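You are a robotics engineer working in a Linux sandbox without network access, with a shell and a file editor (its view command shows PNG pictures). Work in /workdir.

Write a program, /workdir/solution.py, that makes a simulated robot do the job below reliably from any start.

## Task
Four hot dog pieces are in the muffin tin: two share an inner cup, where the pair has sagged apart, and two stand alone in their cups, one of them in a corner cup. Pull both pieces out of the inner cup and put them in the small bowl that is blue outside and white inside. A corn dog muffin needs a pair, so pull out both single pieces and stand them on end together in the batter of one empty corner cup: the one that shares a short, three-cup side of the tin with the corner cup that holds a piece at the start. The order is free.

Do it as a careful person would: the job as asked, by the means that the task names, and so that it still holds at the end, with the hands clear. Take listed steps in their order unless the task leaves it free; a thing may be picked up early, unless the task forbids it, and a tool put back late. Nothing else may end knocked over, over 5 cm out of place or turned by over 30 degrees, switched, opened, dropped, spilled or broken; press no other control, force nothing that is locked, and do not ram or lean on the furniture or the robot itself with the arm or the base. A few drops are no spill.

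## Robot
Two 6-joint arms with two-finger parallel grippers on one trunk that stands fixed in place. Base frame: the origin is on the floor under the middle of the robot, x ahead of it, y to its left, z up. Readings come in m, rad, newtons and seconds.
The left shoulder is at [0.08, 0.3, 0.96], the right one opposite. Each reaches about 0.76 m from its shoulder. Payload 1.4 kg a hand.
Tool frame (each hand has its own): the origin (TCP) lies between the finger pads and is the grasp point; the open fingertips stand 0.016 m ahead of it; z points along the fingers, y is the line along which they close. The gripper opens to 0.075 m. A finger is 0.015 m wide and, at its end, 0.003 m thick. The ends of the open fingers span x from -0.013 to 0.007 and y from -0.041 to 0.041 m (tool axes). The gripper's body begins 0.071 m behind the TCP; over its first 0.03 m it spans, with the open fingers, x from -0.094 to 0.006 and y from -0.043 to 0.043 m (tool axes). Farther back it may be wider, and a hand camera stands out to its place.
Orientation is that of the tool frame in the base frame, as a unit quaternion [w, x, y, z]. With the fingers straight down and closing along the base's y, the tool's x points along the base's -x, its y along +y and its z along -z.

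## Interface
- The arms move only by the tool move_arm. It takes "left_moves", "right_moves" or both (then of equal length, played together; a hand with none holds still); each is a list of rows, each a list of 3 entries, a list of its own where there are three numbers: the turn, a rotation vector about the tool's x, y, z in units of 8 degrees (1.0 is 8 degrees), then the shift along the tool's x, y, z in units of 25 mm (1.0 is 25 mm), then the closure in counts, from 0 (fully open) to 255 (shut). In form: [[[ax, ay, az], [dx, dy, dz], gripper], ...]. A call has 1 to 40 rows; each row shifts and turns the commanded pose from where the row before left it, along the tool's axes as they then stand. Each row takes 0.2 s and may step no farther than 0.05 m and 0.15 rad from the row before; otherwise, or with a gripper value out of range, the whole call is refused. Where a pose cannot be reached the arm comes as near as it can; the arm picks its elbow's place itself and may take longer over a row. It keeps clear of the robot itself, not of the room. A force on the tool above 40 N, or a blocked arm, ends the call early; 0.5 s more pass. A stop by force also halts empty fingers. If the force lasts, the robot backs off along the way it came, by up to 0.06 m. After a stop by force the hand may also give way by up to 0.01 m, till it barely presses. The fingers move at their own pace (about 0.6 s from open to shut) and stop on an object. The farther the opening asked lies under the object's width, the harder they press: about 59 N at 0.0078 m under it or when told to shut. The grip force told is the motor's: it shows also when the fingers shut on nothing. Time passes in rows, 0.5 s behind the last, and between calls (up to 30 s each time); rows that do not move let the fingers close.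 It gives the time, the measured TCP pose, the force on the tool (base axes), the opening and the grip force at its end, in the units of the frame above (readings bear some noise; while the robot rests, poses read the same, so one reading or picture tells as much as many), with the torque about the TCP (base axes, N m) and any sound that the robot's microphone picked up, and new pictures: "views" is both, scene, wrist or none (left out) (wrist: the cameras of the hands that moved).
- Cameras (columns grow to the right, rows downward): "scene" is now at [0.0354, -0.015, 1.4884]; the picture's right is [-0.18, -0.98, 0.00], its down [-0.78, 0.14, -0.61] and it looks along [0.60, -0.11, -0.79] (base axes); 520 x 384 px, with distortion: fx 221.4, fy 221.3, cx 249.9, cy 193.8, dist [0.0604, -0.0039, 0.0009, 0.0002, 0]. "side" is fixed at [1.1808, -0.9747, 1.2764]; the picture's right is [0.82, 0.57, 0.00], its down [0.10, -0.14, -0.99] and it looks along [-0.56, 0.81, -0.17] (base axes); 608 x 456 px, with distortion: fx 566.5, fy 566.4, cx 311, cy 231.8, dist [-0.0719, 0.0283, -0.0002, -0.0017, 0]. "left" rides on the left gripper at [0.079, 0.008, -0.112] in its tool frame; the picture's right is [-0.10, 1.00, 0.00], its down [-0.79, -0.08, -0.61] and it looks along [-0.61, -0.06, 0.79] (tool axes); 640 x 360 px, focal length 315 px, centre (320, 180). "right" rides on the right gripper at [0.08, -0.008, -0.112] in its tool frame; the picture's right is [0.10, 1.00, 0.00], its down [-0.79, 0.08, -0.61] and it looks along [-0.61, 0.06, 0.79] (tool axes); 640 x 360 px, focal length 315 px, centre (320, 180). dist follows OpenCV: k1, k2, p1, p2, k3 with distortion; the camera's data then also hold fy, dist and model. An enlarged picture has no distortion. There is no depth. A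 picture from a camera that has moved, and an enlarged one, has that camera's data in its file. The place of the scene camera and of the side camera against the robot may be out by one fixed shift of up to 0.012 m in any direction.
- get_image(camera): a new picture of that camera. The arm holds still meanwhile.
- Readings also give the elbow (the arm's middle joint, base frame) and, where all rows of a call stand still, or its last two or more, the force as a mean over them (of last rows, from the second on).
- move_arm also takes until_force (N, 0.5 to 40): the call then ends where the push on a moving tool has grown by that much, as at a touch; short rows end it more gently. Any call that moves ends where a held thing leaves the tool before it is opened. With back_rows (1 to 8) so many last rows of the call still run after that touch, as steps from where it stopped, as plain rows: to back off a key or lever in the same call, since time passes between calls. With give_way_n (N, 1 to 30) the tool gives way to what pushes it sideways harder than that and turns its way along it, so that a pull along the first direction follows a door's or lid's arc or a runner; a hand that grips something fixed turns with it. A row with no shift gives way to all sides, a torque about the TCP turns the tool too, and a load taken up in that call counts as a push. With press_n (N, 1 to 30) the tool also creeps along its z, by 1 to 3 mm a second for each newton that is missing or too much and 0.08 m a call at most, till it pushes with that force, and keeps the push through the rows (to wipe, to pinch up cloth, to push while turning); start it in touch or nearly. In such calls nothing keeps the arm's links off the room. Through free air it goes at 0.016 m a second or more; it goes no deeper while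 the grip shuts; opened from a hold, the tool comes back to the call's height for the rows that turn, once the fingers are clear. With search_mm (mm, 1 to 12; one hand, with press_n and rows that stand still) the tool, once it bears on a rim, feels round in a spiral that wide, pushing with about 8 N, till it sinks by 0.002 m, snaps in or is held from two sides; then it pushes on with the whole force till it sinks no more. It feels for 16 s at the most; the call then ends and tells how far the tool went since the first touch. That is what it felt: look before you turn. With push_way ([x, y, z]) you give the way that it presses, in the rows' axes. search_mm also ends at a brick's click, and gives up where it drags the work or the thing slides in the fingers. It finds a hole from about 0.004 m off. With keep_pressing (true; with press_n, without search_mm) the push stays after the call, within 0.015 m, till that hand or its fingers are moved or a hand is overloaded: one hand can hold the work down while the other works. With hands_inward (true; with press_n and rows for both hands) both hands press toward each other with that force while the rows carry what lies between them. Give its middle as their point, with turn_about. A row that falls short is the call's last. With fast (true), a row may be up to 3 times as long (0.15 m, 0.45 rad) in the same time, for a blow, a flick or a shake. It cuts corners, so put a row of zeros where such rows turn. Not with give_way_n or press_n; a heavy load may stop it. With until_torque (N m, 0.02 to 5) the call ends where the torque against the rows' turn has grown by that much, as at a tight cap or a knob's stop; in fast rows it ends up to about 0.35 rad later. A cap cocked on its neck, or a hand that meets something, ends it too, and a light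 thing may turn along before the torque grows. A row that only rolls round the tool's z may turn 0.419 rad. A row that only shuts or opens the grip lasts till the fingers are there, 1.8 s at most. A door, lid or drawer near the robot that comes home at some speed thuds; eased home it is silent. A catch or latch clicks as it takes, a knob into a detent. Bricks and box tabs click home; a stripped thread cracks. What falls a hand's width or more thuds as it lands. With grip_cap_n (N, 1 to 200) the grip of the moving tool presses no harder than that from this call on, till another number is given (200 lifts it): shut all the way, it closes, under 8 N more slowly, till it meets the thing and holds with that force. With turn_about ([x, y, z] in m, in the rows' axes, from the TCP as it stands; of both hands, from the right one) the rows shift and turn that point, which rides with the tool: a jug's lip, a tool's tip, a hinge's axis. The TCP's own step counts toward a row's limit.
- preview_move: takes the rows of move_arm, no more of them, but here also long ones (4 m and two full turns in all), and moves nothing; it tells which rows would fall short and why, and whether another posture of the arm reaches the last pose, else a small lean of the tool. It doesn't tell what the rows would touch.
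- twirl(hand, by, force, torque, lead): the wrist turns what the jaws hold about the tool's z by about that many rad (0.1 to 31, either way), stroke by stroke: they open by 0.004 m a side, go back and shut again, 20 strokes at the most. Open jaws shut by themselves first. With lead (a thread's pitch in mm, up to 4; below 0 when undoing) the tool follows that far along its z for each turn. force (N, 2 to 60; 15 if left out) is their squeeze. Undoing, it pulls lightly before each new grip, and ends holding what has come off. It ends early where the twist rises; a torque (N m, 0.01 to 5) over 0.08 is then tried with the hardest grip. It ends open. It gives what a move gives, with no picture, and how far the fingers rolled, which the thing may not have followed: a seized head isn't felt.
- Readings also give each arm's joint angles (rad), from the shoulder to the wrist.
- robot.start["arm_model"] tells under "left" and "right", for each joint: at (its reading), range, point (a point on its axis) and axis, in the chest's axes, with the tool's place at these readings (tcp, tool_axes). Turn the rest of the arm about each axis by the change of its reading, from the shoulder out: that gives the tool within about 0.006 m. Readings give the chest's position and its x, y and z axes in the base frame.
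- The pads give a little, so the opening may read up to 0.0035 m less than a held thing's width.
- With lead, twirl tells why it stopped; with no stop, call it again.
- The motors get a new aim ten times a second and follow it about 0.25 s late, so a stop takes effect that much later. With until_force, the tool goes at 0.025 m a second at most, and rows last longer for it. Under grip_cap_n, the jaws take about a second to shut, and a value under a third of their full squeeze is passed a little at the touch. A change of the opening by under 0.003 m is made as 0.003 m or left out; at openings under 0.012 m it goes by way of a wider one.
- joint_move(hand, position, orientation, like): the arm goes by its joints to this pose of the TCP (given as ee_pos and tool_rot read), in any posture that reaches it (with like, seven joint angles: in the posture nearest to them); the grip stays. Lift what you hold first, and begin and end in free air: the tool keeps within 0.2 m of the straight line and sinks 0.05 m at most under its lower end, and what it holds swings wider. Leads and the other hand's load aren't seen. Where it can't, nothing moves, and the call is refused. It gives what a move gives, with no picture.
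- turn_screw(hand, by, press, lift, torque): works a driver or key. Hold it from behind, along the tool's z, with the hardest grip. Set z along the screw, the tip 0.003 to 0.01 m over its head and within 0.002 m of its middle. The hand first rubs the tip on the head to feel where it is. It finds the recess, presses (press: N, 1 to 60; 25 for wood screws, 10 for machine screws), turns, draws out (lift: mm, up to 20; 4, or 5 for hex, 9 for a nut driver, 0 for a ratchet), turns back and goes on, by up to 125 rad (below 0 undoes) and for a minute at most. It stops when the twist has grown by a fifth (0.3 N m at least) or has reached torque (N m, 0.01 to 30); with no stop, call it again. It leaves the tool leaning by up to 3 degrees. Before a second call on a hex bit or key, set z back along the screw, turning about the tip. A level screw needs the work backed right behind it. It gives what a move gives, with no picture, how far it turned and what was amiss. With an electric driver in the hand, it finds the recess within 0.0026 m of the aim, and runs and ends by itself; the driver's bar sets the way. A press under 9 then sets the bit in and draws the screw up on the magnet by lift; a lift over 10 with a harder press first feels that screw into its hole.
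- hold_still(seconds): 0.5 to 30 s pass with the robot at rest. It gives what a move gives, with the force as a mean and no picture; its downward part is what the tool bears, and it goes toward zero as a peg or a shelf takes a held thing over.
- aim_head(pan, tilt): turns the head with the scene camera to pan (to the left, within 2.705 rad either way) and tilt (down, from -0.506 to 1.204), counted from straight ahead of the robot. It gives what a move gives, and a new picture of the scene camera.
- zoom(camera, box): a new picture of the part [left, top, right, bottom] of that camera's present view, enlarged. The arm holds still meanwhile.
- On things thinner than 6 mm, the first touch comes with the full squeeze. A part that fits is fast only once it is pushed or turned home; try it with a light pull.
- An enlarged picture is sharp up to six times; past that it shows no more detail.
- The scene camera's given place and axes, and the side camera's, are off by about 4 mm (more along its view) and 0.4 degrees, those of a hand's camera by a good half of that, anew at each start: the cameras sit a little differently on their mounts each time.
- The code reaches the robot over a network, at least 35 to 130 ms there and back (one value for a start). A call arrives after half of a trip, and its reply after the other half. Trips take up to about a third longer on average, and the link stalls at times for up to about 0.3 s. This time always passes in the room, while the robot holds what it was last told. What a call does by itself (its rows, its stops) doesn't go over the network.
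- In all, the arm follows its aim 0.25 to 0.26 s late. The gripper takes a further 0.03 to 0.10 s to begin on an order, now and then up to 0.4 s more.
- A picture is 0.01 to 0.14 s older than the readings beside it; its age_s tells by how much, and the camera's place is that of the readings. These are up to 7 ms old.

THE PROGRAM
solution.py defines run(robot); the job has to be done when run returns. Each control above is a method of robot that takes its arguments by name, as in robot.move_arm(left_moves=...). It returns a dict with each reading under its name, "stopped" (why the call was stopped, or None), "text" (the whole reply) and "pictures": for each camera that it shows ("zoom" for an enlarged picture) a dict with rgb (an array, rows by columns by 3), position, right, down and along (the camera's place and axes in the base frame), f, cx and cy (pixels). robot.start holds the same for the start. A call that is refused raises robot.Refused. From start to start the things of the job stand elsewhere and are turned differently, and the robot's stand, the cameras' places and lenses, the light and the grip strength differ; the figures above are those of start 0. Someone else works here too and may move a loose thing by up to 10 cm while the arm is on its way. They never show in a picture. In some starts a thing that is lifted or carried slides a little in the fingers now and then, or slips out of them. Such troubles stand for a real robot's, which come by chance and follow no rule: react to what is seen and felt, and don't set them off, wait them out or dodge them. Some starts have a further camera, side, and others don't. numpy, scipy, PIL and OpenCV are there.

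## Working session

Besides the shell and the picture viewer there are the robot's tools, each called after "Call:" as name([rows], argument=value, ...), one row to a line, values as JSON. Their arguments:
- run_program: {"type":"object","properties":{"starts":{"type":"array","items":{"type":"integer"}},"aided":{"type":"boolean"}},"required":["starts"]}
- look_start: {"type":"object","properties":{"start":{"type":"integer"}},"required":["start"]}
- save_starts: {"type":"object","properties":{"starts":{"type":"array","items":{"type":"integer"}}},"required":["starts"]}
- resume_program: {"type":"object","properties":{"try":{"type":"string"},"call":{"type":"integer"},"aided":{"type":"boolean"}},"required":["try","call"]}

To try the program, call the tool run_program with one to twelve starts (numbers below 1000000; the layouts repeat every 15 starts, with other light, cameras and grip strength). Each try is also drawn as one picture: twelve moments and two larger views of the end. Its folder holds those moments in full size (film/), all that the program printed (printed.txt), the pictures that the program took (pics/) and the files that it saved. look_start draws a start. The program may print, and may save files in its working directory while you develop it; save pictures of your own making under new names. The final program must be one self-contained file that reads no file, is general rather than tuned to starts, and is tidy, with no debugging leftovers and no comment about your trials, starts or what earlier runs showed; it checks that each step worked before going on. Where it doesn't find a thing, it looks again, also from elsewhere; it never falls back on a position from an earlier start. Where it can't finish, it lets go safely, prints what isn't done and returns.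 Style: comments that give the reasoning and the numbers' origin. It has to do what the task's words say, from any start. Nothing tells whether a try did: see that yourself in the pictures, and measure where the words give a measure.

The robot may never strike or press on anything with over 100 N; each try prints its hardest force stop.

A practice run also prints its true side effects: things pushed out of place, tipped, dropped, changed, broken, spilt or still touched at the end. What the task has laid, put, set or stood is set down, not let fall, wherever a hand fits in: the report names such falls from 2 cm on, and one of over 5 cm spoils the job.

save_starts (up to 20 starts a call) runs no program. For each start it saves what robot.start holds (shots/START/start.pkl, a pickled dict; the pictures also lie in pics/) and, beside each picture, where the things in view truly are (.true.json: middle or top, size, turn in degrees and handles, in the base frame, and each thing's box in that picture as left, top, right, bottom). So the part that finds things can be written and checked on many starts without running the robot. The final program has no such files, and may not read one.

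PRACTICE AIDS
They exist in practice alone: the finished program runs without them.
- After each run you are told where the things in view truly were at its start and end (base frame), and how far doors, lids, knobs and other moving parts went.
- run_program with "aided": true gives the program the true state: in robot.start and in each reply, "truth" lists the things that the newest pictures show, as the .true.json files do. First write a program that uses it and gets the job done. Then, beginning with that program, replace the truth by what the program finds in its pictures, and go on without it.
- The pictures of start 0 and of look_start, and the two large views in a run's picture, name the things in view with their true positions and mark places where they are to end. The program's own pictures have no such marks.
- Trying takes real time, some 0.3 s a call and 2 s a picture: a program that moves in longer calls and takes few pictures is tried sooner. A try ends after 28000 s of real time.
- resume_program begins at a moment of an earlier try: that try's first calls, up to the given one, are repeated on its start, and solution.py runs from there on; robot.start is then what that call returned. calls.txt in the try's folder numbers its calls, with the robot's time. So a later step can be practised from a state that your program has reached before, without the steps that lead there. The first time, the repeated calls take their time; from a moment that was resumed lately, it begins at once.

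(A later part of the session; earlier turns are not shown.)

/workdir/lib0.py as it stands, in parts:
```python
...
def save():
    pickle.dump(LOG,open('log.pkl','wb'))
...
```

View /workdir/my/o.png

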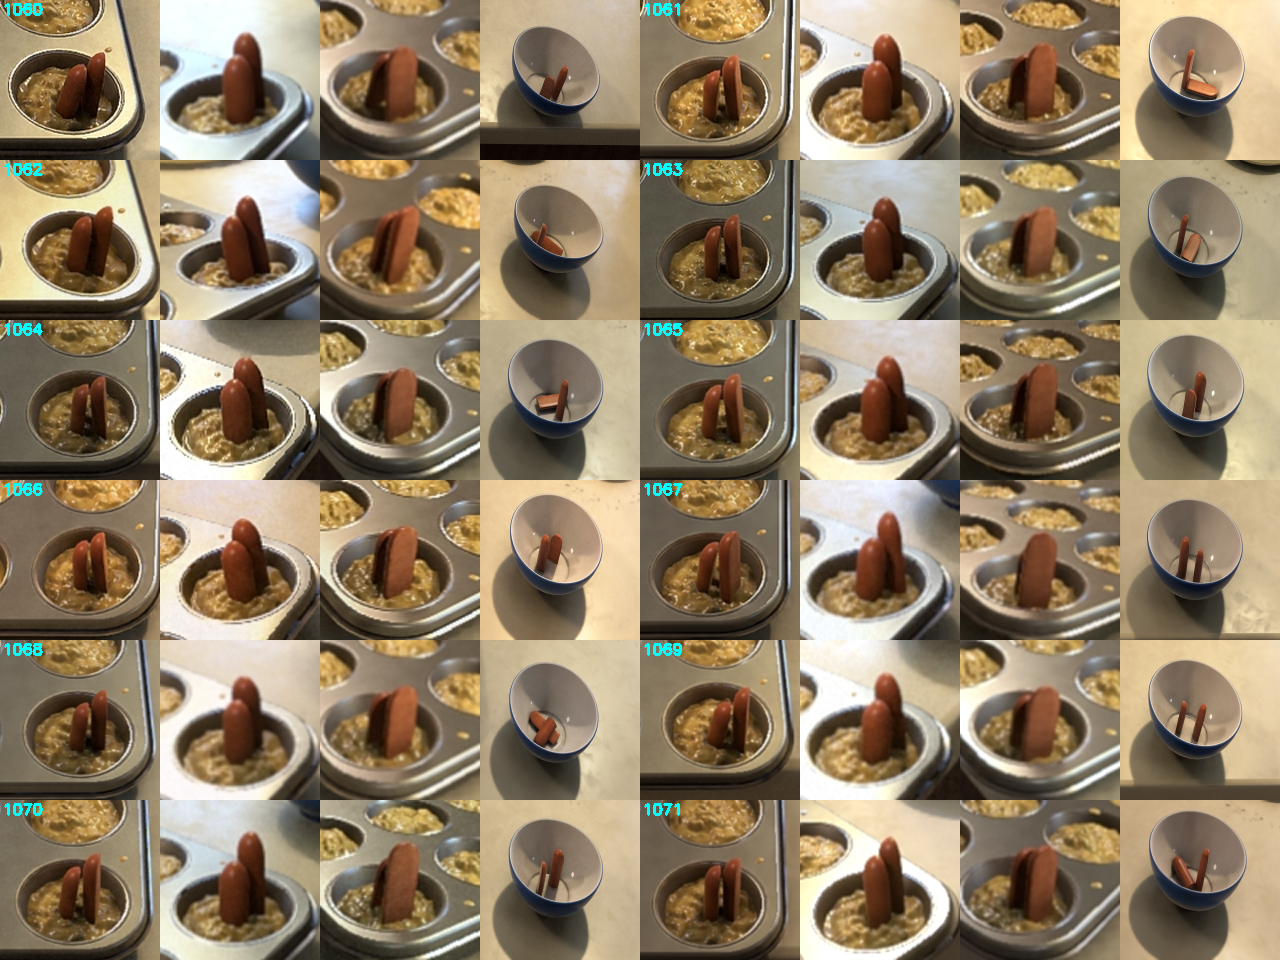

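View /workdir/my/o2.png

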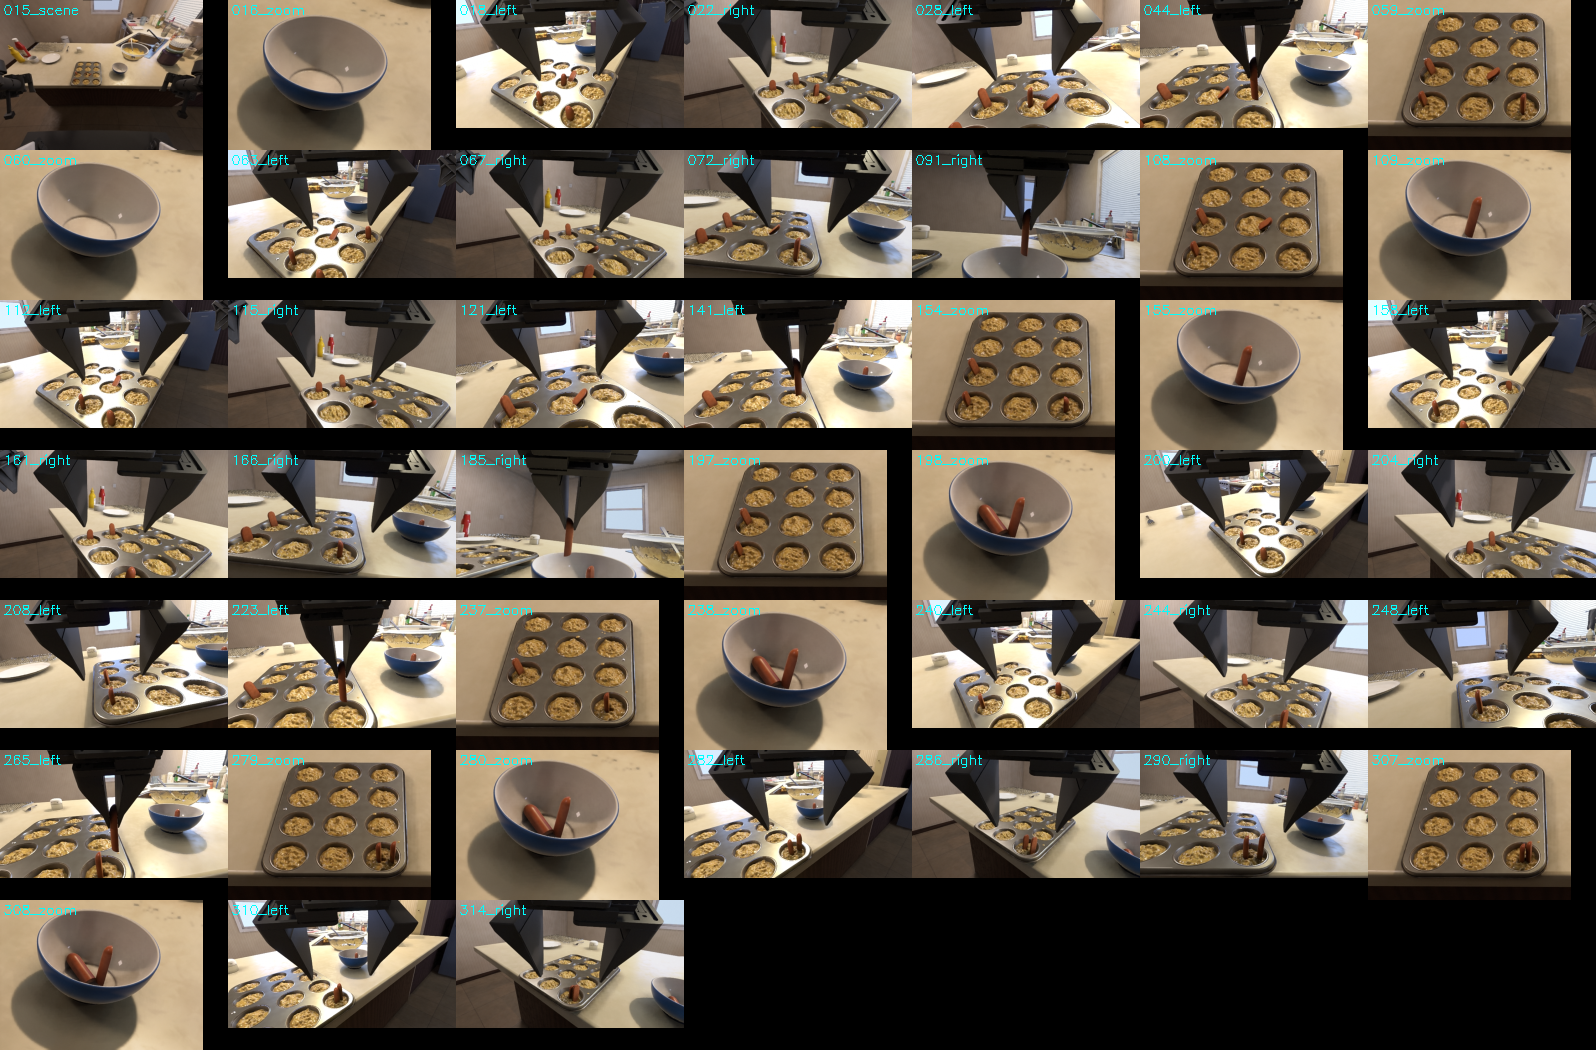

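```bash
cd /workdir && cmp solution.py my/solution_045.py && sed -n 420,640p solution.py; grep -n -i -E 'trial|earlier run|start [0-9]|starts|run [0-9]|TODO|debug|layout' solution.py
```

```text
    def reversed(self):
        return Piece(self.foot, -self.up, self.face, self.length)

    def spun(self, angle):
        return Piece(self.top, self.up, turn(angle * self.up) @ self.face, self.length)

    def varied(self, x):
        axes = self.axes @ turn(x[3:6])
        return Piece(self.top + x[:3], axes[:, 2], axes[:, 1], self.length + x[6])

    def half_width(self, direction):
        return size(direction @ self.axes[:, :2] * PIECE_HALF[:2])

    def distance(self, points):
        """To its surface, taken as 5 mm round a flat core."""
        depth = np.clip((self.top - points) @ self.up, 0.005, self.length - 0.005)
        offset = (points - self.at(depth)) @ self.axes
        offset[..., 0] = np.maximum(np.abs(offset[..., 0]) - 0.005, 0)
        return size(offset) - 0.005

    def outline(self, view, pixels):
        """Each pixel's distance from the axis (1 on the outline of an ellipsoid swept along it), and from where."""
        ends = self.at(np.array([PIECE_HALF[2], self.length - PIECE_HALF[2]]))
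        top, foot, *spokes = view.project(np.r_[ends, ends[0] + (self.axes * (PIECE_HALF + FRINGE)).T])
        spokes = np.array(spokes) - top
        scale = np.linalg.cholesky(np.linalg.inv(spokes.T @ spokes + 0.01 * np.eye(2)))
        u, line = (pixels - top) @ scale, (foot - top) @ scale
        share = np.clip(u @ line / (line @ line + 1e-9), 0, 1)
        return size(u - share[:, None] * line), ends[0] + share[:, None] * (ends[1] - ends[0])

    def cover(self, view, pixels, softness):
        """1 inside the outline and 0 outside, with a soft edge that a fit can feel its way along."""
        return 0.5 + 0.5 * np.tanh((1 - self.outline(view, pixels)[0]) / softness)


def patch_round(piece, view, counter, margin):
    """Pixels, 1.2 mm apart, on and round a piece, without those where it may be hidden."""
    per_m = view.f / size(piece.middle - view.p)
    ends, pad = view.project(np.array([piece.top, piece.foot])), (PIECE_HALF[0] + margin) * per_m
    low, high = np.clip([ends.min(0) - pad, ends.max(0) + pad], 0, view.red.shape[::-1])
    step = 0.0012 * per_m
    pixels = np.mgrid[low[0]:high[0] + 1:step, low[1]:high[1] + 1:step].reshape(2, -1).T
    reach, points = piece.outline(view, pixels)
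    keep = (reach < 1 + margin / 0.005) & (sample(view.free, pixels) > 0.99)
    keep[keep] = (sample(view.red, pixels[keep]) > 0.7) | ~counter.hidden(view, points[keep] - 0.003 * UP)
    return pixels[keep]


def fit_piece(guess, views, counter, spread, others=()):
    """The piece whose outlines best cover the red that the others leave, its match and its merit.

    The match is overlap over union. The merit, pixels explained less pixels wrong, ranks rival fits of one patch.
    """

    def intrusion(piece):
        """An outline leaves open where a piece's hidden part lies, but that is not in tin, worktop or another piece."""
        axis = piece.at(np.linspace(0.006, piece.length - 0.006, 6))
        overlaps = [0.004 - other.distance(axis) for other in others]
        return np.max([counter.tin.in_metal(axis), WORKTOP + 0.003 - axis[:, 2]] + overlaps, 0)

    x = np.zeros(7)
    for margin, softness, greed in ((0.014, 0.6, 0.15), (0.008, 0.35, 0.25), (0.006, 0.25, 0.4)):
        patches = []
        for view in views:
            pixels = patch_round(guess.varied(x), view, counter, margin)
            ahead = [other for other in others if (other.middle - view.p) @ view.R[:, 2] > 0.06]
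            taken = np.max([np.zeros(len(pixels))] + [other.cover(view, pixels, softness) for other in ahead], 0)
            patches.append((view, pixels, sample(view.red, pixels), taken))

        def residuals(x):
            """Nearby pixels err alike, so each counts 0.4. Red left over counts less at first: it may be another's."""
            piece = guess.varied(x)
            excess = np.concatenate([np.maximum(piece.cover(view, pixels, softness), taken) - red
                                     for view, pixels, red, taken in patches])
            return np.r_[excess * np.where(excess > 0, 0.4, greed), intrusion(piece) / 0.001, x / spread]

        x = least_squares(residuals, x, x_scale=spread, max_nfev=12).x
    piece, shared, either, seen = guess.varied(x), 0, 0, 0
    for view, pixels, red, taken in patches:
        inside, own = piece.outline(view, pixels)[0] < 1, taken < 0.3
        shared += (red * inside)[own].sum()
        either += np.maximum(red, inside)[own].sum()
        seen += (red * inside).sum()
    # A speck is no match: 120 pixels are 1 cm of a piece. One that stands behind another must show that much once.
    return piece, min(shared / max(either, 120), seen / (120 * len(views))), 2 * shared - either


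def red_points(views, counter, centre, radius):
    """Points of a 2.5 mm lattice over the counter that are red in two views and in all that can see them."""
    x, y, z = np.mgrid[-radius:radius:0.0025, -radius:radius:0.0025, WORKTOP + 0.002:WORKTOP + 0.085:0.0025]
    points = np.stack([x + centre[0], y + centre[1], z], -1).reshape(-1, 3)
    points = points[sum(sample(view.red * view.free, view.project(points)) > 0.5 for view in views) >= 2]
    points = points[points[:, 2] > counter.height(points, BATTER_DIP)]
    for view in views:
        pixels = view.project(points)
        in_sight = (sample(view.free, pixels) > 0.99) & ~counter.hidden(view, points + 0.003 * UP)
        points = points[~in_sight | (sample(view.red, pixels) > 0.5)]
    return points


def guesses_for(cluster, counter):
    """A piece along the cluster's long way and, over a cup, also ones that stand in it or lean on its rim."""
    middle = cluster.mean(0)

    def along(up, face):
        return Piece(middle + up * ((cluster - middle) @ up).max(), up, face)

    long_way = np.linalg.svd(cluster - middle, full_matrices=False)[2][0]
    long_way *= np.sign(long_way[2])
    guesses = [along(long_way, UP + 0.1 * CLOSING)]
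    cup = counter.tin.cup_at(middle - 0.01 * long_way)
    if cup is not None:
        up = unit(middle - counter.tin.cups[cup] + 0.06 * UP)
        guesses += [along(up, face) for face in level(np.radians([30, 90, 150]))]
        guesses.append(along(unit(unit((middle - counter.tin.cups[cup]) * [1, 1, 0]) + 0.5 * UP), UP))
    return guesses


def rests_outside_bowl(piece, counter):
    """Lines of sight to different red things can cross in mid-air; a real piece rests on something."""
    axis = piece.at(np.linspace(0, piece.length, 12))
    gap = (axis[:, 2] - counter.height(axis, BATTER_DIP)).min()
    return gap < 0.012 and counter.bowl.radius(piece.middle) > BOWL_RIM - 0.005


def find_pieces(views, counter, centre, radius, expected=()):
    """All pieces round centre, outside the bowl: the expected ones that still match, then whatever red is left."""

    def best_fit(guesses, others):
        fits = [fit_piece(guess, views, counter, LOOSE, others) for guess in guesses]
        return max(fits, key=lambda fit: fit[2])[:2]

    def refit(pieces, least):
        """Fits each in turn beside the others, and drops the worst till all match at least so well."""
        pieces = list(pieces)
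        while pieces:
            matches = [0] * len(pieces)
            for k in 2 * list(range(len(pieces))):
                pieces[k], matches[k] = best_fit([pieces[k]], pieces[:k] + pieces[k + 1:])
            if min(matches) > least:
                break
            del pieces[np.argmin(matches)]
        return pieces

    for view in views:      # lines of sight to what is in the bowl would cross again behind it
        view.free *= 1 - counter.bowl.contents(view)
    # A true fit matches by 0.8 to 0.9. The bar is higher for expected pieces, lest a stale place hide a fallen one;
    # and one that has toppled is sought anew, since a fit from its old pose may have it fall the wrong way.
    pieces = [piece for piece in refit(expected, 0.72)
              if piece.lean < UPRIGHT or any(size(piece.top - old.top) < 0.008 for old in expected)]
    points, confirmed = red_points(views, counter, centre, radius), len(pieces)
    for piece in pieces:
        points = points[piece.distance(points) > 0.005]
    for _ in range(12):
        if len(points) < 25:
            break
        sparse = points[::len(points) // 400 + 1]
        densest = sparse[(size(sparse[:, None] - sparse) < 0.012).sum(1).argmax()]
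        near = size(points - densest) < 0.025
        piece, match = best_fit(guesses_for(points[near], counter), pieces)
        explained = piece.distance(points) < 0.005
        if match > 0.5 and explained.sum() > 20 and rests_outside_bowl(piece, counter):
            pieces.append(piece if piece.up[2] > 0 else piece.reversed())
            points = points[~explained]
        else:
            points = points[~near]
    # Outlines are much alike for mirrored facings, so each new piece is tried with three, now that all are known.
    for k in range(confirmed, len(pieces)):
        pieces[k] = best_fit(map(pieces[k].spun, np.radians([0, 60, -60])), pieces[:k] + pieces[k + 1:])[0]
    return pieces if len(pieces) == confirmed else refit(pieces, 0.5)


# ---------------------------------------------------------------------------------------------------------------------
# The gripper in its own camera's picture
# ---------------------------------------------------------------------------------------------------------------------

# Corners of a finger in the tool frame, y from its pad: a wedge that widens from the tip to the gripper's body.
FINGER = np.array([[0.007, 0, 0.016], [0.001, 0, 0.016], [0.007, 0.003, 0.016], [0.001, 0.003, 0.016], [-0.015, 0, 0],
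                   [0.007, 0, -0.062], [0.007, 0.024, -0.062], [-0.07, 0, -0.062], [-0.07, 0.024, -0.062]])


def mask_gripper(view, p, R, width):
    for side in (1, -1):
        corners = (FINGER + width / 2 * CLOSING) * [1, side, 1]
        outline = cv2.convexHull(view.project(p + corners @ R.T).astype(np.int32))
        cv2.fillConvexPoly(view.free, outline, 0)
        cv2.polylines(view.free, [outline], True, 0, 9)
    view.free[int(view.project(p + R @ [0.007, 0, -0.055])[1]):] = 0


def find_fingertip(brightness, guess):
    """The point of the dark finger that rises into a 40 pixel window round the guess, if it stands out clearly."""
    corner = np.round(guess).astype(int) - 20
    grey = brightness[corner[1]:corner[1] + 44, corner[0]:corner[0] + 41]
    finger, behind = np.percentile(grey[-12:], 20), np.percentile(grey[:12], 30)
    labels, _ = ndimage.label(grey < 0.55 * finger + 0.45 * behind)
    if behind < 1.8 * finger + 10 or not labels[-1].any():
        return None
    rows, columns = np.nonzero(labels == np.bincount(labels[-1][labels[-1] > 0]).argmax())
    pointed = rows.min() > 2 and np.ptp(columns[rows < rows.min() + 8]) < 20
    return corner + [columns[rows < rows.min() + 3].mean(), rows.min() - 0.5] if pointed else None


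def mount_error(view, brightness, p, R):
    """How far (tool axes) the camera sits off its given place, from the open fingers' tips; None if they don't show.

    It is off by about 2 mm along each axis; over four times that means a shadow has been taken for a finger.
    """
    tips = p + np.array([TIP + side * (OPEN / 2 + 0.0019) * CLOSING for side in (1, -1)]) @ R.T
    found = [find_fingertip(brightness, guess) for guess in view.project(tips)]
    if any(pixel is None for pixel in found):
        return None
    error = least_squares(lambda x: np.r_[(view.project(tips - R @ x) - found).ravel(), x / 0.004],
                          np.zeros(3), x_scale=0.001).x
    return error if size(error) < 0.0085 else None


# ---------------------------------------------------------------------------------------------------------------------
# Arms and grippers
# ---------------------------------------------------------------------------------------------------------------------
812:        """Good to about 2 mm, since no joint turns back on the last 3 cm. After an overshoot it starts over."""
1527:        # The next look starts from where they should now be: either side of the TCP, and righted.
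1552:    def todo(self):
1563:        for name in self.todo():
1572:        if self.todo():
1573:            raise Setback("no hand can take the " + " or the ".join(self.todo()))
```

Call:
run_program(starts=[1072,1073,1074,1075,1076,1077,1078,1079,1080,1081,1082,1083], aided=false)

```text
start 1072: the program ran to its end; ended at 512 s after 297 calls; force stops 0; side effects: none; picture: runs/046_start1072/film.png
truly, at the start (base frame, m): hot dog piece middle [0.684, 0.198, 0.943], turned 8.0 degrees; cereal bowl middle [0.676, -0.149, 0.944], turned -35.0 degrees; hot dog piece middle [0.674, 0.162, 0.942], turned 174.0 degrees; hot dog piece middle [0.603, 0.288, 0.941], turned 0.0 degrees; near row first muffin cup top [0.594, 0.102, 0.912], turned 0.0 degrees; hot dog piece middle [0.687, 0.29, 0.945], turned -14.0 degrees; muffin tin middle [0.72, 0.189, 0.925], turned 0.0 degrees
truly, at the end (base frame, m): hot dog piece middle [0.67, -0.137, 0.947], turned 17.0 degrees; cereal bowl middle [0.676, -0.149, 0.944], turned -35.0 degrees; hot dog piece middle [0.674, -0.168, 0.942], turned -177.0 degrees; hot dog piece middle [0.59, 0.101, 0.94], turned -14.0 degrees; near row first muffin cup top [0.594, 0.102, 0.912], turned 0.0 degrees; hot dog piece middle [0.596, 0.086, 0.945], turned -11.0 degrees
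Done.

start 1073: the program ran to its end; ended at 467 s after 275 calls; force stops 0; side effects: none; picture: runs/046_start1073/film.png
truly, at the start (base frame, m): hot dog piece middle [0.634, 0.09, 0.943], turned 8.0 degrees; cereal bowl middle [0.591, -0.232, 0.944], turned 3.0 degrees; hot dog piece middle [0.624, 0.054, 0.942], turned 174.0 degrees; hot dog piece middle [0.553, 0.18, 0.941], turned 0.0 degrees; near row first muffin cup top [0.544, -0.006, 0.912], turned 0.0 degrees; hot dog piece middle [0.637, 0.182, 0.945], turned -14.0 degrees; muffin tin middle [0.67, 0.081, 0.925], turned 0.0 degrees
truly, at the end (base frame, m): hot dog piece middle [0.581, -0.246, 0.947], turned -37.0 degrees; cereal bowl middle [0.591, -0.232, 0.944], turned 3.0 degrees; hot dog piece middle [0.595, -0.217, 0.942], turned -179.0 degrees; hot dog piece middle [0.544, -0.002, 0.941], turned -1.0 degrees; near row first muffin cup top [0.544, -0.006, 0.912], turned 0.0 degrees; hot dog piece middle [0.544, -0.016, 0.946], turned -8.0 degrees
Done.

start 1074: the program ran to its end; ended at 497 s after 300 calls; force stops 0; side effects: none; picture: runs/046_start1074/film.png
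truly, at the start (base frame, m): hot dog piece middle [0.634, 0.052, 0.943], turned 8.0 degrees; cereal bowl middle [0.568, -0.251, 0.944], turned -22.0 degrees; hot dog piece middle [0.624, 0.016, 0.942], turned 174.0 degrees; hot dog piece middle [0.553, 0.142, 0.941], turned 0.0 degrees; near row first muffin cup top [0.544, -0.044, 0.912], turned 0.0 degrees; hot dog piece middle [0.637, 0.144, 0.945], turned -14.0 degrees; muffin tin middle [0.67, 0.043, 0.925], turned 0.0 degrees
truly, at the end (base frame, m): hot dog piece middle [0.564, -0.238, 0.947], turned 36.0 degrees; cereal bowl middle [0.568, -0.251, 0.944], turned -22.0 degrees; hot dog piece middle [0.578, -0.26, 0.942], turned -130.0 degrees; hot dog piece middle [0.541, -0.041, 0.941], turned -6.0 degrees; near row first muffin cup top [0.544, -0.044, 0.912], turned 0.0 degrees; hot dog piece middle [0.54, -0.055, 0.944], turned -6.0 degrees
Done.

start 1075: the program ran to its end; ended at 393 s after 239 calls; force stops 0; side effects: none; picture: runs/046_start1075/film.png
truly, at the start (base frame, m): hot dog piece middle [0.634, -0.047, 0.943], turned 8.0 degrees; cereal bowl middle [0.536, -0.358, 0.944], turned -176.0 degrees; hot dog piece middle [0.624, -0.083, 0.942], turned 174.0 degrees; hot dog piece middle [0.553, 0.043, 0.941], turned 0.0 degrees; near row first muffin cup top [0.544, -0.143, 0.912], turned 0.0 degrees; hot dog piece middle [0.637, 0.045, 0.945], turned -14.0 degrees; muffin tin middle [0.67, -0.056, 0.925], turned 0.0 degrees
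truly, at the end (base frame, m): hot dog piece middle [0.538, -0.36, 0.923], turned -50.0 degrees; cereal bowl middle [0.536, -0.358, 0.944], turned -176.0 degrees; hot dog piece middle [0.517, -0.356, 0.942], turned -143.0 degrees; hot dog piece middle [0.54, -0.14, 0.941], turned 3.0 degrees; near row first muffin cup top [0.544, -0.143, 0.912], turned 0.0 degrees; hot dog piece middle [0.544, -0.152, 0.944], turned 2.0 degrees
Done.

start 1076: the program ran to its end; ended at 470 s after 280 calls; force stops 0; side effects: none; picture: runs/046_start1076/film.png
truly, at the start (base frame, m): hot dog piece middle [0.634, 0.157, 0.943], turned 8.0 degrees; cereal bowl middle [0.599, -0.207, 0.944], turned -166.0 degrees; hot dog piece middle [0.624, 0.121, 0.942], turned 174.0 degrees; hot dog piece middle [0.553, 0.247, 0.941], turned 0.0 degrees; near row first muffin cup top [0.544, 0.061, 0.912], turned 0.0 degrees; hot dog piece middle [0.637, 0.249, 0.945], turned -14.0 degrees; muffin tin middle [0.67, 0.148, 0.925], turned 0.0 degrees
truly, at the end (base frame, m): hot dog piece middle [0.601, -0.228, 0.947], turned 6.0 degrees; cereal bowl middle [0.599, -0.207, 0.944], turned -166.0 degrees; hot dog piece middle [0.582, -0.192, 0.942], turned -121.0 degrees; hot dog piece middle [0.544, 0.062, 0.941], turned -3.0 degrees; near row first muffin cup top [0.544, 0.061, 0.912], turned 0.0 degrees; hot dog piece middle [0.543, 0.05, 0.948], turned -3.0 degrees
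Setback: stopped in row 1 (left hand): the held thing left the tool; the commanded pose is now the measured one
Done.

start 1077: the program ran to its end; ended at 331 s after 199 calls; force stops 0; side effects: none; picture: runs/046_start1077/film.png
truly, at the start (base frame, m): hot dog piece middle [0.634, -0.088, 0.943], turned 8.0 degrees; cereal bowl middle [0.627, -0.399, 0.944], turned 121.0 degrees; hot dog piece middle [0.624, -0.124, 0.942], turned 174.0 degrees; hot dog piece middle [0.553, 0.002, 0.941], turned 0.0 degrees; near row first muffin cup top [0.544, -0.184, 0.912], turned 0.0 degrees; hot dog piece middle [0.637, 0.004, 0.945], turned -14.0 degrees; muffin tin middle [0.67, -0.097, 0.925], turned 0.0 degrees
truly, at the end (base frame, m): hot dog piece middle [0.633, -0.414, 0.947], turned 27.0 degrees; cereal bowl middle [0.627, -0.399, 0.944], turned 121.0 degrees; hot dog piece middle [0.626, -0.385, 0.942], turned 155.0 degrees; hot dog piece middle [0.542, -0.18, 0.942], turned -1.0 degrees; near row first muffin cup top [0.544, -0.184, 0.912], turned 0.0 degrees; hot dog piece middle [0.542, -0.192, 0.944], turned -3.0 degrees
Done.

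start 1078: the program ran to its end; ended at 466 s after 276 calls; force stops 0; side effects: none; picture: runs/046_start1078/film.png
truly, at the start (base frame, m): hot dog piece middle [0.637, 0.159, 0.943], turned 8.0 degrees; cereal bowl middle [0.538, -0.195, 0.944], turned 176.0 degrees; hot dog piece middle [0.627, 0.123, 0.942], turned 174.0 degrees; hot dog piece middle [0.556, 0.249, 0.941], turned 0.0 degrees; near row first muffin cup top [0.547, 0.063, 0.912], turned 0.0 degrees; hot dog piece middle [0.64, 0.251, 0.945], turned -14.0 degrees; muffin tin middle [0.673, 0.15, 0.925], turned 0.0 degrees
truly, at the end (base frame, m): hot dog piece middle [0.541, -0.211, 0.947], turned 13.0 degrees; cereal bowl middle [0.538, -0.195, 0.944], turned 176.0 degrees; hot dog piece middle [0.537, -0.182, 0.942], turned 177.0 degrees; hot dog piece middle [0.548, 0.066, 0.94], turned -3.0 degrees; near row first muffin cup top [0.547, 0.063, 0.912], turned 0.0 degrees; hot dog piece middle [0.548, 0.053, 0.945], turned -3.0 degrees
Done.

start 1079: the program ran to its end; ended at 343 s after 211 calls; force stops 0; side effects: none; picture: runs/046_start1079/film.png
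truly, at the start (base frame, m): hot dog piece middle [0.586, 0.109, 0.943], turned 8.0 degrees; cereal bowl middle [0.616, -0.196, 0.944], turned -3.0 degrees; hot dog piece middle [0.576, 0.073, 0.942], turned 174.0 degrees; hot dog piece middle [0.505, 0.199, 0.941], turned 0.0 degrees; near row first muffin cup top [0.496, 0.013, 0.912], turned 0.0 degrees; hot dog piece middle [0.589, 0.201, 0.945], turned -14.0 degrees; muffin tin middle [0.622, 0.1, 0.925], turned 0.0 degrees
truly, at the end (base frame, m): hot dog piece middle [0.621, -0.212, 0.947], turned 24.0 degrees; cereal bowl middle [0.616, -0.196, 0.944], turned -3.0 degrees; hot dog piece middle [0.604, -0.203, 0.923], turned 159.0 degrees; hot dog piece middle [0.493, 0.017, 0.94], turned -3.0 degrees; near row first muffin cup top [0.496, 0.013, 0.912], turned 0.0 degrees; hot dog piece middle [0.491, 0.003, 0.944], turned -2.0 degrees
Done.

start 1080: the program ran to its end; ended at 500 s after 298 calls; force stops 0; side effects: none; picture: runs/046_start1080/film.png
truly, at the start (base frame, m): hot dog piece middle [0.699, 0.159, 0.943], turned 8.0 degrees; cereal bowl middle [0.604, -0.172, 0.944], turned -117.0 degrees; hot dog piece middle [0.689, 0.123, 0.942], turned 174.0 degrees; hot dog piece middle [0.618, 0.249, 0.941], turned 0.0 degrees; near row first muffin cup top [0.609, 0.063, 0.912], turned 0.0 degrees; hot dog piece middle [0.702, 0.251, 0.945], turned -14.0 degrees; muffin tin middle [0.735, 0.15, 0.925], turned 0.0 degrees
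truly, at the end (base frame, m): hot dog piece middle [0.608, -0.168, 0.923], turned -38.0 degrees; cereal bowl middle [0.604, -0.172, 0.944], turned -117.0 degrees; hot dog piece middle [0.594, -0.159, 0.942], turned -151.0 degrees; hot dog piece middle [0.605, 0.064, 0.943], turned 0.0 degrees; near row first muffin cup top [0.609, 0.063, 0.912], turned 0.0 degrees; hot dog piece middle [0.607, 0.051, 0.945], turned 0.0 degrees
Done.

start 1081: the program ran to its end; ended at 455 s after 280 calls; force stops 0; side effects: none; picture: runs/046_start1081/film.png
truly, at the start (base frame, m): hot dog piece middle [0.562, 0.159, 0.943], turned 8.0 degrees; cereal bowl middle [0.518, -0.202, 0.944], turned -136.0 degrees; hot dog piece middle [0.552, 0.123, 0.942], turned 174.0 degrees; hot dog piece middle [0.481, 0.249, 0.941], turned 0.0 degrees; near row first muffin cup top [0.472, 0.063, 0.912], turned 0.0 degrees; hot dog piece middle [0.565, 0.251, 0.945], turned -14.0 degrees; muffin tin middle [0.598, 0.15, 0.925], turned 0.0 degrees
truly, at the end (base frame, m): hot dog piece middle [0.515, -0.21, 0.923], turned 93.0 degrees; cereal bowl middle [0.518, -0.202, 0.944], turned -136.0 degrees; hot dog piece middle [0.513, -0.191, 0.942], turned -168.0 degrees; hot dog piece middle [0.469, 0.068, 0.941], turned 1.0 degrees; near row first muffin cup top [0.472, 0.063, 0.912], turned 0.0 degrees; hot dog piece middle [0.469, 0.055, 0.944], turned 2.0 degrees; muffin tin middle [0.598, 0.15, 0.925], turned 0.0 degrees
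Done.

start 1082: the program ran to its end; ended at 459 s after 279 calls; force stops 0; side effects: none; picture: runs/046_start1082/film.png
truly, at the start (base frame, m): hot dog piece middle [0.684, 0.142, 0.943], turned 8.0 degrees; cereal bowl middle [0.624, -0.147, 0.944], turned -143.0 degrees; hot dog piece middle [0.674, 0.106, 0.942], turned 174.0 degrees; hot dog piece middle [0.603, 0.232, 0.941], turned 0.0 degrees; near row first muffin cup top [0.594, 0.046, 0.912], turned 0.0 degrees; hot dog piece middle [0.687, 0.234, 0.945], turned -14.0 degrees; muffin tin middle [0.72, 0.133, 0.925], turned 0.0 degrees
truly, at the end (base frame, m): hot dog piece middle [0.624, -0.131, 0.947], turned 0.0 degrees; cereal bowl middle [0.624, -0.147, 0.944], turned -143.0 degrees; hot dog piece middle [0.634, -0.162, 0.942], turned -137.0 degrees; hot dog piece middle [0.59, 0.047, 0.94], turned -12.0 degrees; near row first muffin cup top [0.594, 0.046, 0.912], turned 0.0 degrees; hot dog piece middle [0.585, 0.032, 0.948], turned -19.0 degrees
Done.

start 1083: the program ran to its end; ended at 414 s after 248 calls; force stops 0; side effects: none; picture: runs/046_start1083/film.png
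truly, at the start (base frame, m): hot dog piece middle [0.588, 0.059, 0.943], turned 8.0 degrees; cereal bowl middle [0.464, -0.208, 0.944], turned -2.0 degrees; hot dog piece middle [0.578, 0.023, 0.942], turned 174.0 degrees; hot dog piece middle [0.507, 0.149, 0.941], turned 0.0 degrees; near row first muffin cup top [0.498, -0.037, 0.912], turned 0.0 degrees; hot dog piece middle [0.591, 0.151, 0.945], turned -14.0 degrees; muffin tin middle [0.624, 0.05, 0.925], turned 0.0 degrees
truly, at the end (base frame, m): hot dog piece middle [0.452, -0.217, 0.947], turned -64.0 degrees; cereal bowl middle [0.464, -0.208, 0.944], turned -1.0 degrees; hot dog piece middle [0.465, -0.188, 0.942], turned 160.0 degrees; hot dog piece middle [0.497, -0.033, 0.94], turned 1.0 degrees; near row first muffin cup top [0.498, -0.037, 0.912], turned 0.0 degrees; hot dog piece middle [0.496, -0.048, 0.944], turned -8.0 degrees; side plate middle [0.725, 0.5, 0.92], turned -180.0 degrees
Done.
```

```bash
cd /workdir && cmp solution.py my/solution_045.py && echo same && ls runs | grep -E '^04[56]' && python3 endview.py 'runs/046_*' && ls -la my/o.png
```

```text
same
045_start1060
045_start1061
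045_start1062
045_start1063
045_start1064
045_start1065
045_start1066
045_start1067
045_start1068
045_start1069
045_start1070
045_start1071
046_start1072
046_start1073
046_start1074
046_start1075
046_start1076
046_start1077
046_start1078
046_start1079
046_start1080
046_start1081
046_start1082
046_start1083
-rw-r--r-- 1 agent agent 2129788 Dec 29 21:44 my/o.png
```

```bash
cd /workdir && d=$(ls -d runs/046_*1076* 2>/dev/null); echo $d; ls $d; echo; cat $d/printed.txt; echo; cut -c1-200 $d/calls.txt | head -150; ls $d/pics
```

```text
runs/046_start1076
calls.txt
film
film.png
pics
printed.txt
solution.py

Setback: stopped in row 1 (left hand): the held thing left the tool; the commanded pose is now the measured one
Done.

1 1.6 s move_arm
2 3.2 s move_arm
3 4.2 s move_arm
4 6.0 s move_arm
5 6.8 s move_arm
6 8.5 s move_arm
7 10.1 s move_arm
8 11.2 s move_arm
9 13.0 s move_arm
10 13.8 s move_arm
11 15.1 s aim_head
12 15.4 s zoom
13 16.9 s aim_head
14 17.2 s zoom
15 20.3 s move_arm
16 21.1 s move_arm
17 24.4 s move_arm
18 27.6 s move_arm
19 28.4 s move_arm
20 32.1 s move_arm
21 55.2 s move_arm
22 56.8 s hold_still
23 57.5 s move_arm
24 59.2 s move_arm
25 60.8 s move_arm
26 62.0 s move_arm
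27 62.9 s move_arm
28 64.0 s move_arm
29 64.8 s move_arm
30 65.7 s move_arm
31 66.5 s move_arm
32 68.5 s move_arm
33 69.5 s move_arm
34 70.5 s hold_still
35 72.4 s move_arm
36 74.0 s move_arm
37 75.6 s move_arm
38 77.2 s hold_still
39 78.0 s move_arm
40 79.4 s move_arm
41 81.1 s move_arm
42 82.0 s move_arm
43 83.0 s move_arm
44 84.0 s move_arm
45 85.0 s move_arm
46 85.8 s move_arm
47 86.8 s move_arm
48 88.6 s move_arm
49 90.2 s move_arm
50 91.4 s move_arm
51 94.2 s move_arm
52 94.3 s zoom
53 94.8 s zoom
54 97.9 s move_arm
55 98.7 s move_arm
56 101.9 s move_arm
57 105.2 s move_arm
58 106.0 s move_arm
59 109.9 s move_arm
60 120.4 s move_arm
61 122.0 s hold_still
62 122.8 s move_arm
63 124.4 s move_arm
64 126.0 s move_arm
65 127.2 s move_arm
66 128.2 s move_arm
67 129.0 s move_arm
68 129.8 s move_arm
69 130.6 s move_arm
70 132.4 s move_arm
71 133.4 s move_arm
72 134.5 s hold_still
73 136.3 s move_arm
74 137.8 s move_arm
75 140.4 s move_arm
76 142.0 s hold_still
77 142.9 s move_arm
78 144.7 s move_arm
79 146.1 s move_arm
80 147.3 s move_arm
81 148.3 s move_arm
82 149.3 s move_arm
83 150.3 s move_arm
84 152.1 s move_arm
85 153.5 s move_arm
86 154.7 s move_arm
87 157.3 s move_arm
88 157.4 s zoom
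89 158.0 s zoom
90 161.2 s move_arm
91 162.0 s move_arm
92 165.7 s move_arm
93 169.1 s move_arm
94 169.9 s move_arm
95 174.0 s move_arm
96 184.1 s move_arm
97 185.7 s hold_still
98 186.5 s move_arm
99 187.9 s move_arm
100 189.3 s move_arm
101 190.5 s move_arm
102 191.6 s move_arm
103 192.3 s move_arm
104 193.2 s move_arm
105 196.1 s move_arm
106 197.1 s move_arm
107 197.9 s move_arm
108 198.7 s move_arm
109 199.7 s move_arm
110 200.7 s move_arm
111 201.8 s hold_still
112 203.6 s move_arm
113 205.0 s move_arm
114 206.4 s move_arm
115 208.0 s hold_still
116 208.8 s move_arm
117 210.2 s move_arm
118 211.9 s move_arm
119 213.3 s move_arm
120 214.3 s move_arm
121 215.3 s move_arm
122 216.1 s move_arm
123 216.9 s move_arm
124 218.7 s move_arm
125 220.3 s move_arm
126 221.5 s move_arm
127 224.4 s move_arm
128 224.5 s zoom
129 225.1 s zoom
130 228.1 s move_arm
131 228.9 s move_arm
132 232.4 s move_arm
133 235.7 s move_arm
134 236.5 s move_arm
135 240.3 s move_arm
136 248.7 s move_arm
137 250.3 s hold_still
138 251.1 s move_arm
139 252.7 s move_arm
140 254.5 s move_arm
141 255.9 s move_arm
142 256.9 s move_arm
143 257.9 s move_arm
144 258.8 s move_arm
145 260.6 s move_arm
146 261.4 s move_arm
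147 262.4 s hold_still
148 264.3 s move_arm
149 265.9 s move_arm
150 268.3 s move_arm
000_left.json
000_left.png
000_right.json
000_right.png
000_scene.json
000_scene.png
000_side.json
000_side.png
006_left.json
006_left.png
012_right.json
012_right.png
013_scene.json
013_scene.png
014_zoom.json
014_zoom.png
015_scene.json
015_scene.png
016_zoom.json
016_zoom.png
018_left.json
018_left.png
022_right.json
022_right.png
028_left.json
028_left.png
047_left.json
047_left.png
063_zoom.json
063_zoom.png
064_zoom.json
064_zoom.png
067_left.json
067_left.png
071_right.json
071_right.png
076_right.json
076_right.png
094_right.json
094_right.png
106_zoom.json
106_zoom.png
107_zoom.json
107_zoom.png
110_left.json
110_left.png
113_right.json
113_right.png
119_left.json
119_left.png
139_left.json
139_left.png
152_zoom.json
152_zoom.png
153_zoom.json
153_zoom.png
155_left.json
155_left.png
159_right.json
159_right.png
164_right.json
164_right.png
179_right.json
179_right.png
192_zoom.json
192_zoom.png
193_zoom.json
193_zoom.png
195_left.json
195_left.png
199_right.json
199_right.png
205_left.json
205_left.png
222_left.json
222_left.png
240_zoom.json
240_zoom.png
241_zoom.json
241_zoom.png
243_left.json
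243_left.png
246_right.json
246_right.png
251_left.json
251_left.png
268_left.json
268_left.png
283_zoom.json
283_zoom.png
284_zoom.json
284_zoom.png
286_left.json
286_left.png
289_right.json
289_right.png
294_left.json
294_left.png
309_zoom.json
309_zoom.png
310_zoom.json
310_zoom.png
313_left.json
313_left.png
316_right.json
316_right.png
```

View /workdir/my/o.png

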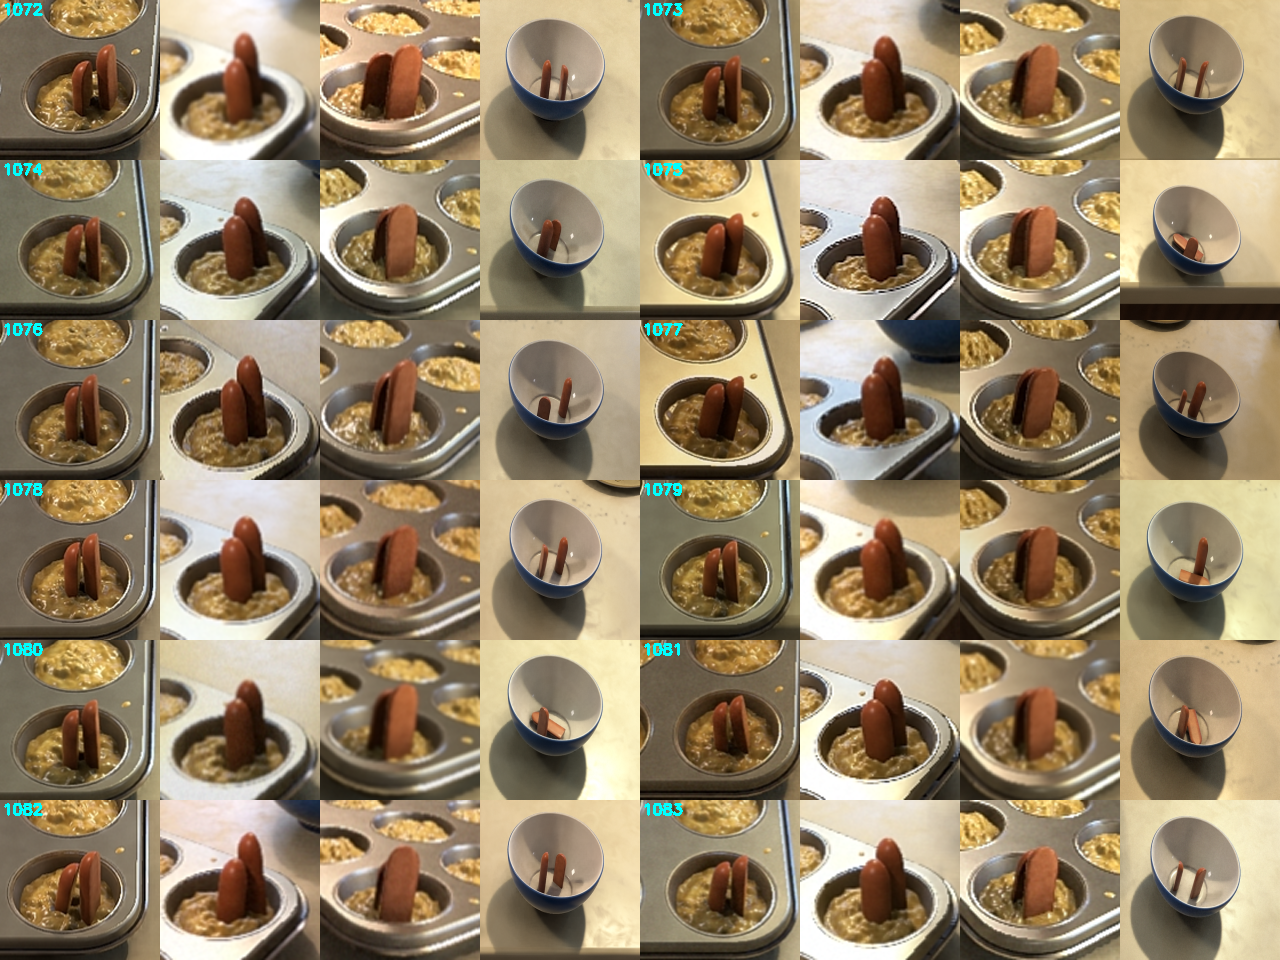

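```bash
cd /workdir && d=runs/046_start1076; cut -c1-200 $d/calls.txt | sed -n '150,300p'; python3 - <<'E'
from PIL import Image, ImageDraw
import glob,os
d='runs/046_start1076/pics/'
fs=['205_left','222_left','240_zoom','241_zoom','243_left','246_right','251_left','268_left','283_zoom','284_zoom','286_left','294_left']
W,H=640,360
o=Image.new('RGB',(W*3,H*4))
for i,f in enumerate(fs):
    im=Image.open(d+f+'.png').convert('RGB'); im.thumbnail((W,H))
    ImageDraw.Draw(im).text((5,5),f,fill=(255,255,0))
    o.paste(im,((i%3)*W,(i//3)*H))
o.save('my/m1076.png')
E
```

```text
150 268.3 s move_arm
151 269.9 s hold_still
152 270.7 s move_arm
153 273.3 s move_arm
154 274.7 s move_arm
155 275.9 s move_arm
156 276.9 s move_arm
157 277.7 s move_arm
158 278.5 s move_arm
159 279.5 s move_arm
160 281.3 s move_arm
161 282.7 s move_arm
162 283.9 s move_arm
163 286.9 s move_arm
164 287.0 s zoom
165 287.6 s zoom
166 290.6 s move_arm
167 291.4 s move_arm
168 294.7 s move_arm
169 298.3 s move_arm
170 299.1 s move_arm
171 300.6 s move_arm
172 304.2 s move_arm
173 309.1 s move_arm
174 310.6 s hold_still
175 311.4 s move_arm
176 313.1 s move_arm
177 314.5 s move_arm
178 315.8 s move_arm
179 316.9 s move_arm
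180 317.9 s move_arm
181 320.0 s move_arm
182 321.5 s move_arm
183 322.6 s hold_still
184 323.7 s hold_still
185 324.1 s move_arm
186 325.2 s hold_still
187 327.0 s move_arm
188 328.6 s move_arm
189 330.4 s move_arm
190 332.0 s hold_still
191 332.8 s move_arm
192 334.2 s move_arm
193 335.6 s move_arm
194 336.6 s move_arm
195 337.6 s move_arm
196 338.6 s move_arm
197 339.4 s move_arm
198 340.2 s move_arm
199 341.1 s move_arm
200 341.9 s move_arm
201 342.7 s move_arm
202 343.5 s move_arm
203 344.3 s move_arm
204 346.1 s move_arm
205 347.7 s move_arm
206 348.9 s move_arm
207 351.7 s move_arm
208 351.8 s zoom
209 352.3 s zoom
210 355.1 s move_arm
211 355.9 s move_arm
212 358.8 s move_arm
213 362.2 s move_arm
214 363.1 s move_arm
215 366.9 s move_arm
216 373.5 s move_arm
217 375.1 s hold_still
218 375.9 s move_arm
219 377.9 s move_arm
220 379.3 s move_arm
221 380.6 s move_arm
222 381.6 s move_arm
223 382.6 s move_arm
224 383.4 s move_arm
225 384.2 s move_arm
226 385.0 s move_arm
227 386.8 s move_arm
228 387.8 s move_arm
229 388.9 s hold_still
230 390.7 s move_arm
231 392.1 s move_arm
232 394.3 s move_arm
233 395.9 s hold_still
234 396.7 s move_arm
235 398.0 s move_arm
236 399.4 s move_arm
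237 400.4 s move_arm
238 401.5 s move_arm
239 402.5 s move_arm
240 403.3 s move_arm
241 404.1 s move_arm
242 404.9 s move_arm
243 405.7 s move_arm
244 407.6 s move_arm
245 409.0 s move_arm
246 410.2 s move_arm
247 413.0 s move_arm
248 413.1 s zoom
249 413.6 s zoom
250 416.4 s move_arm
251 417.2 s move_arm
252 420.0 s move_arm
253 422.9 s move_arm
254 423.7 s move_arm
255 427.1 s move_arm
256 433.7 s move_arm
257 435.3 s hold_still
258 436.1 s move_arm
259 437.6 s move_arm
260 439.0 s move_arm
261 440.2 s move_arm
262 441.2 s move_arm
263 442.0 s move_arm
264 442.8 s move_arm
265 445.0 s move_arm
266 446.3 s move_arm
267 447.4 s hold_still
268 448.4 s move_arm
269 450.3 s move_arm
270 451.9 s move_arm
271 453.1 s move_arm
272 455.9 s move_arm
273 456.0 s zoom
274 456.5 s zoom
275 459.2 s move_arm
276 460.0 s move_arm
277 463.0 s move_arm
278 465.9 s move_arm
279 466.7 s move_arm
280 469.9 s move_arm
```

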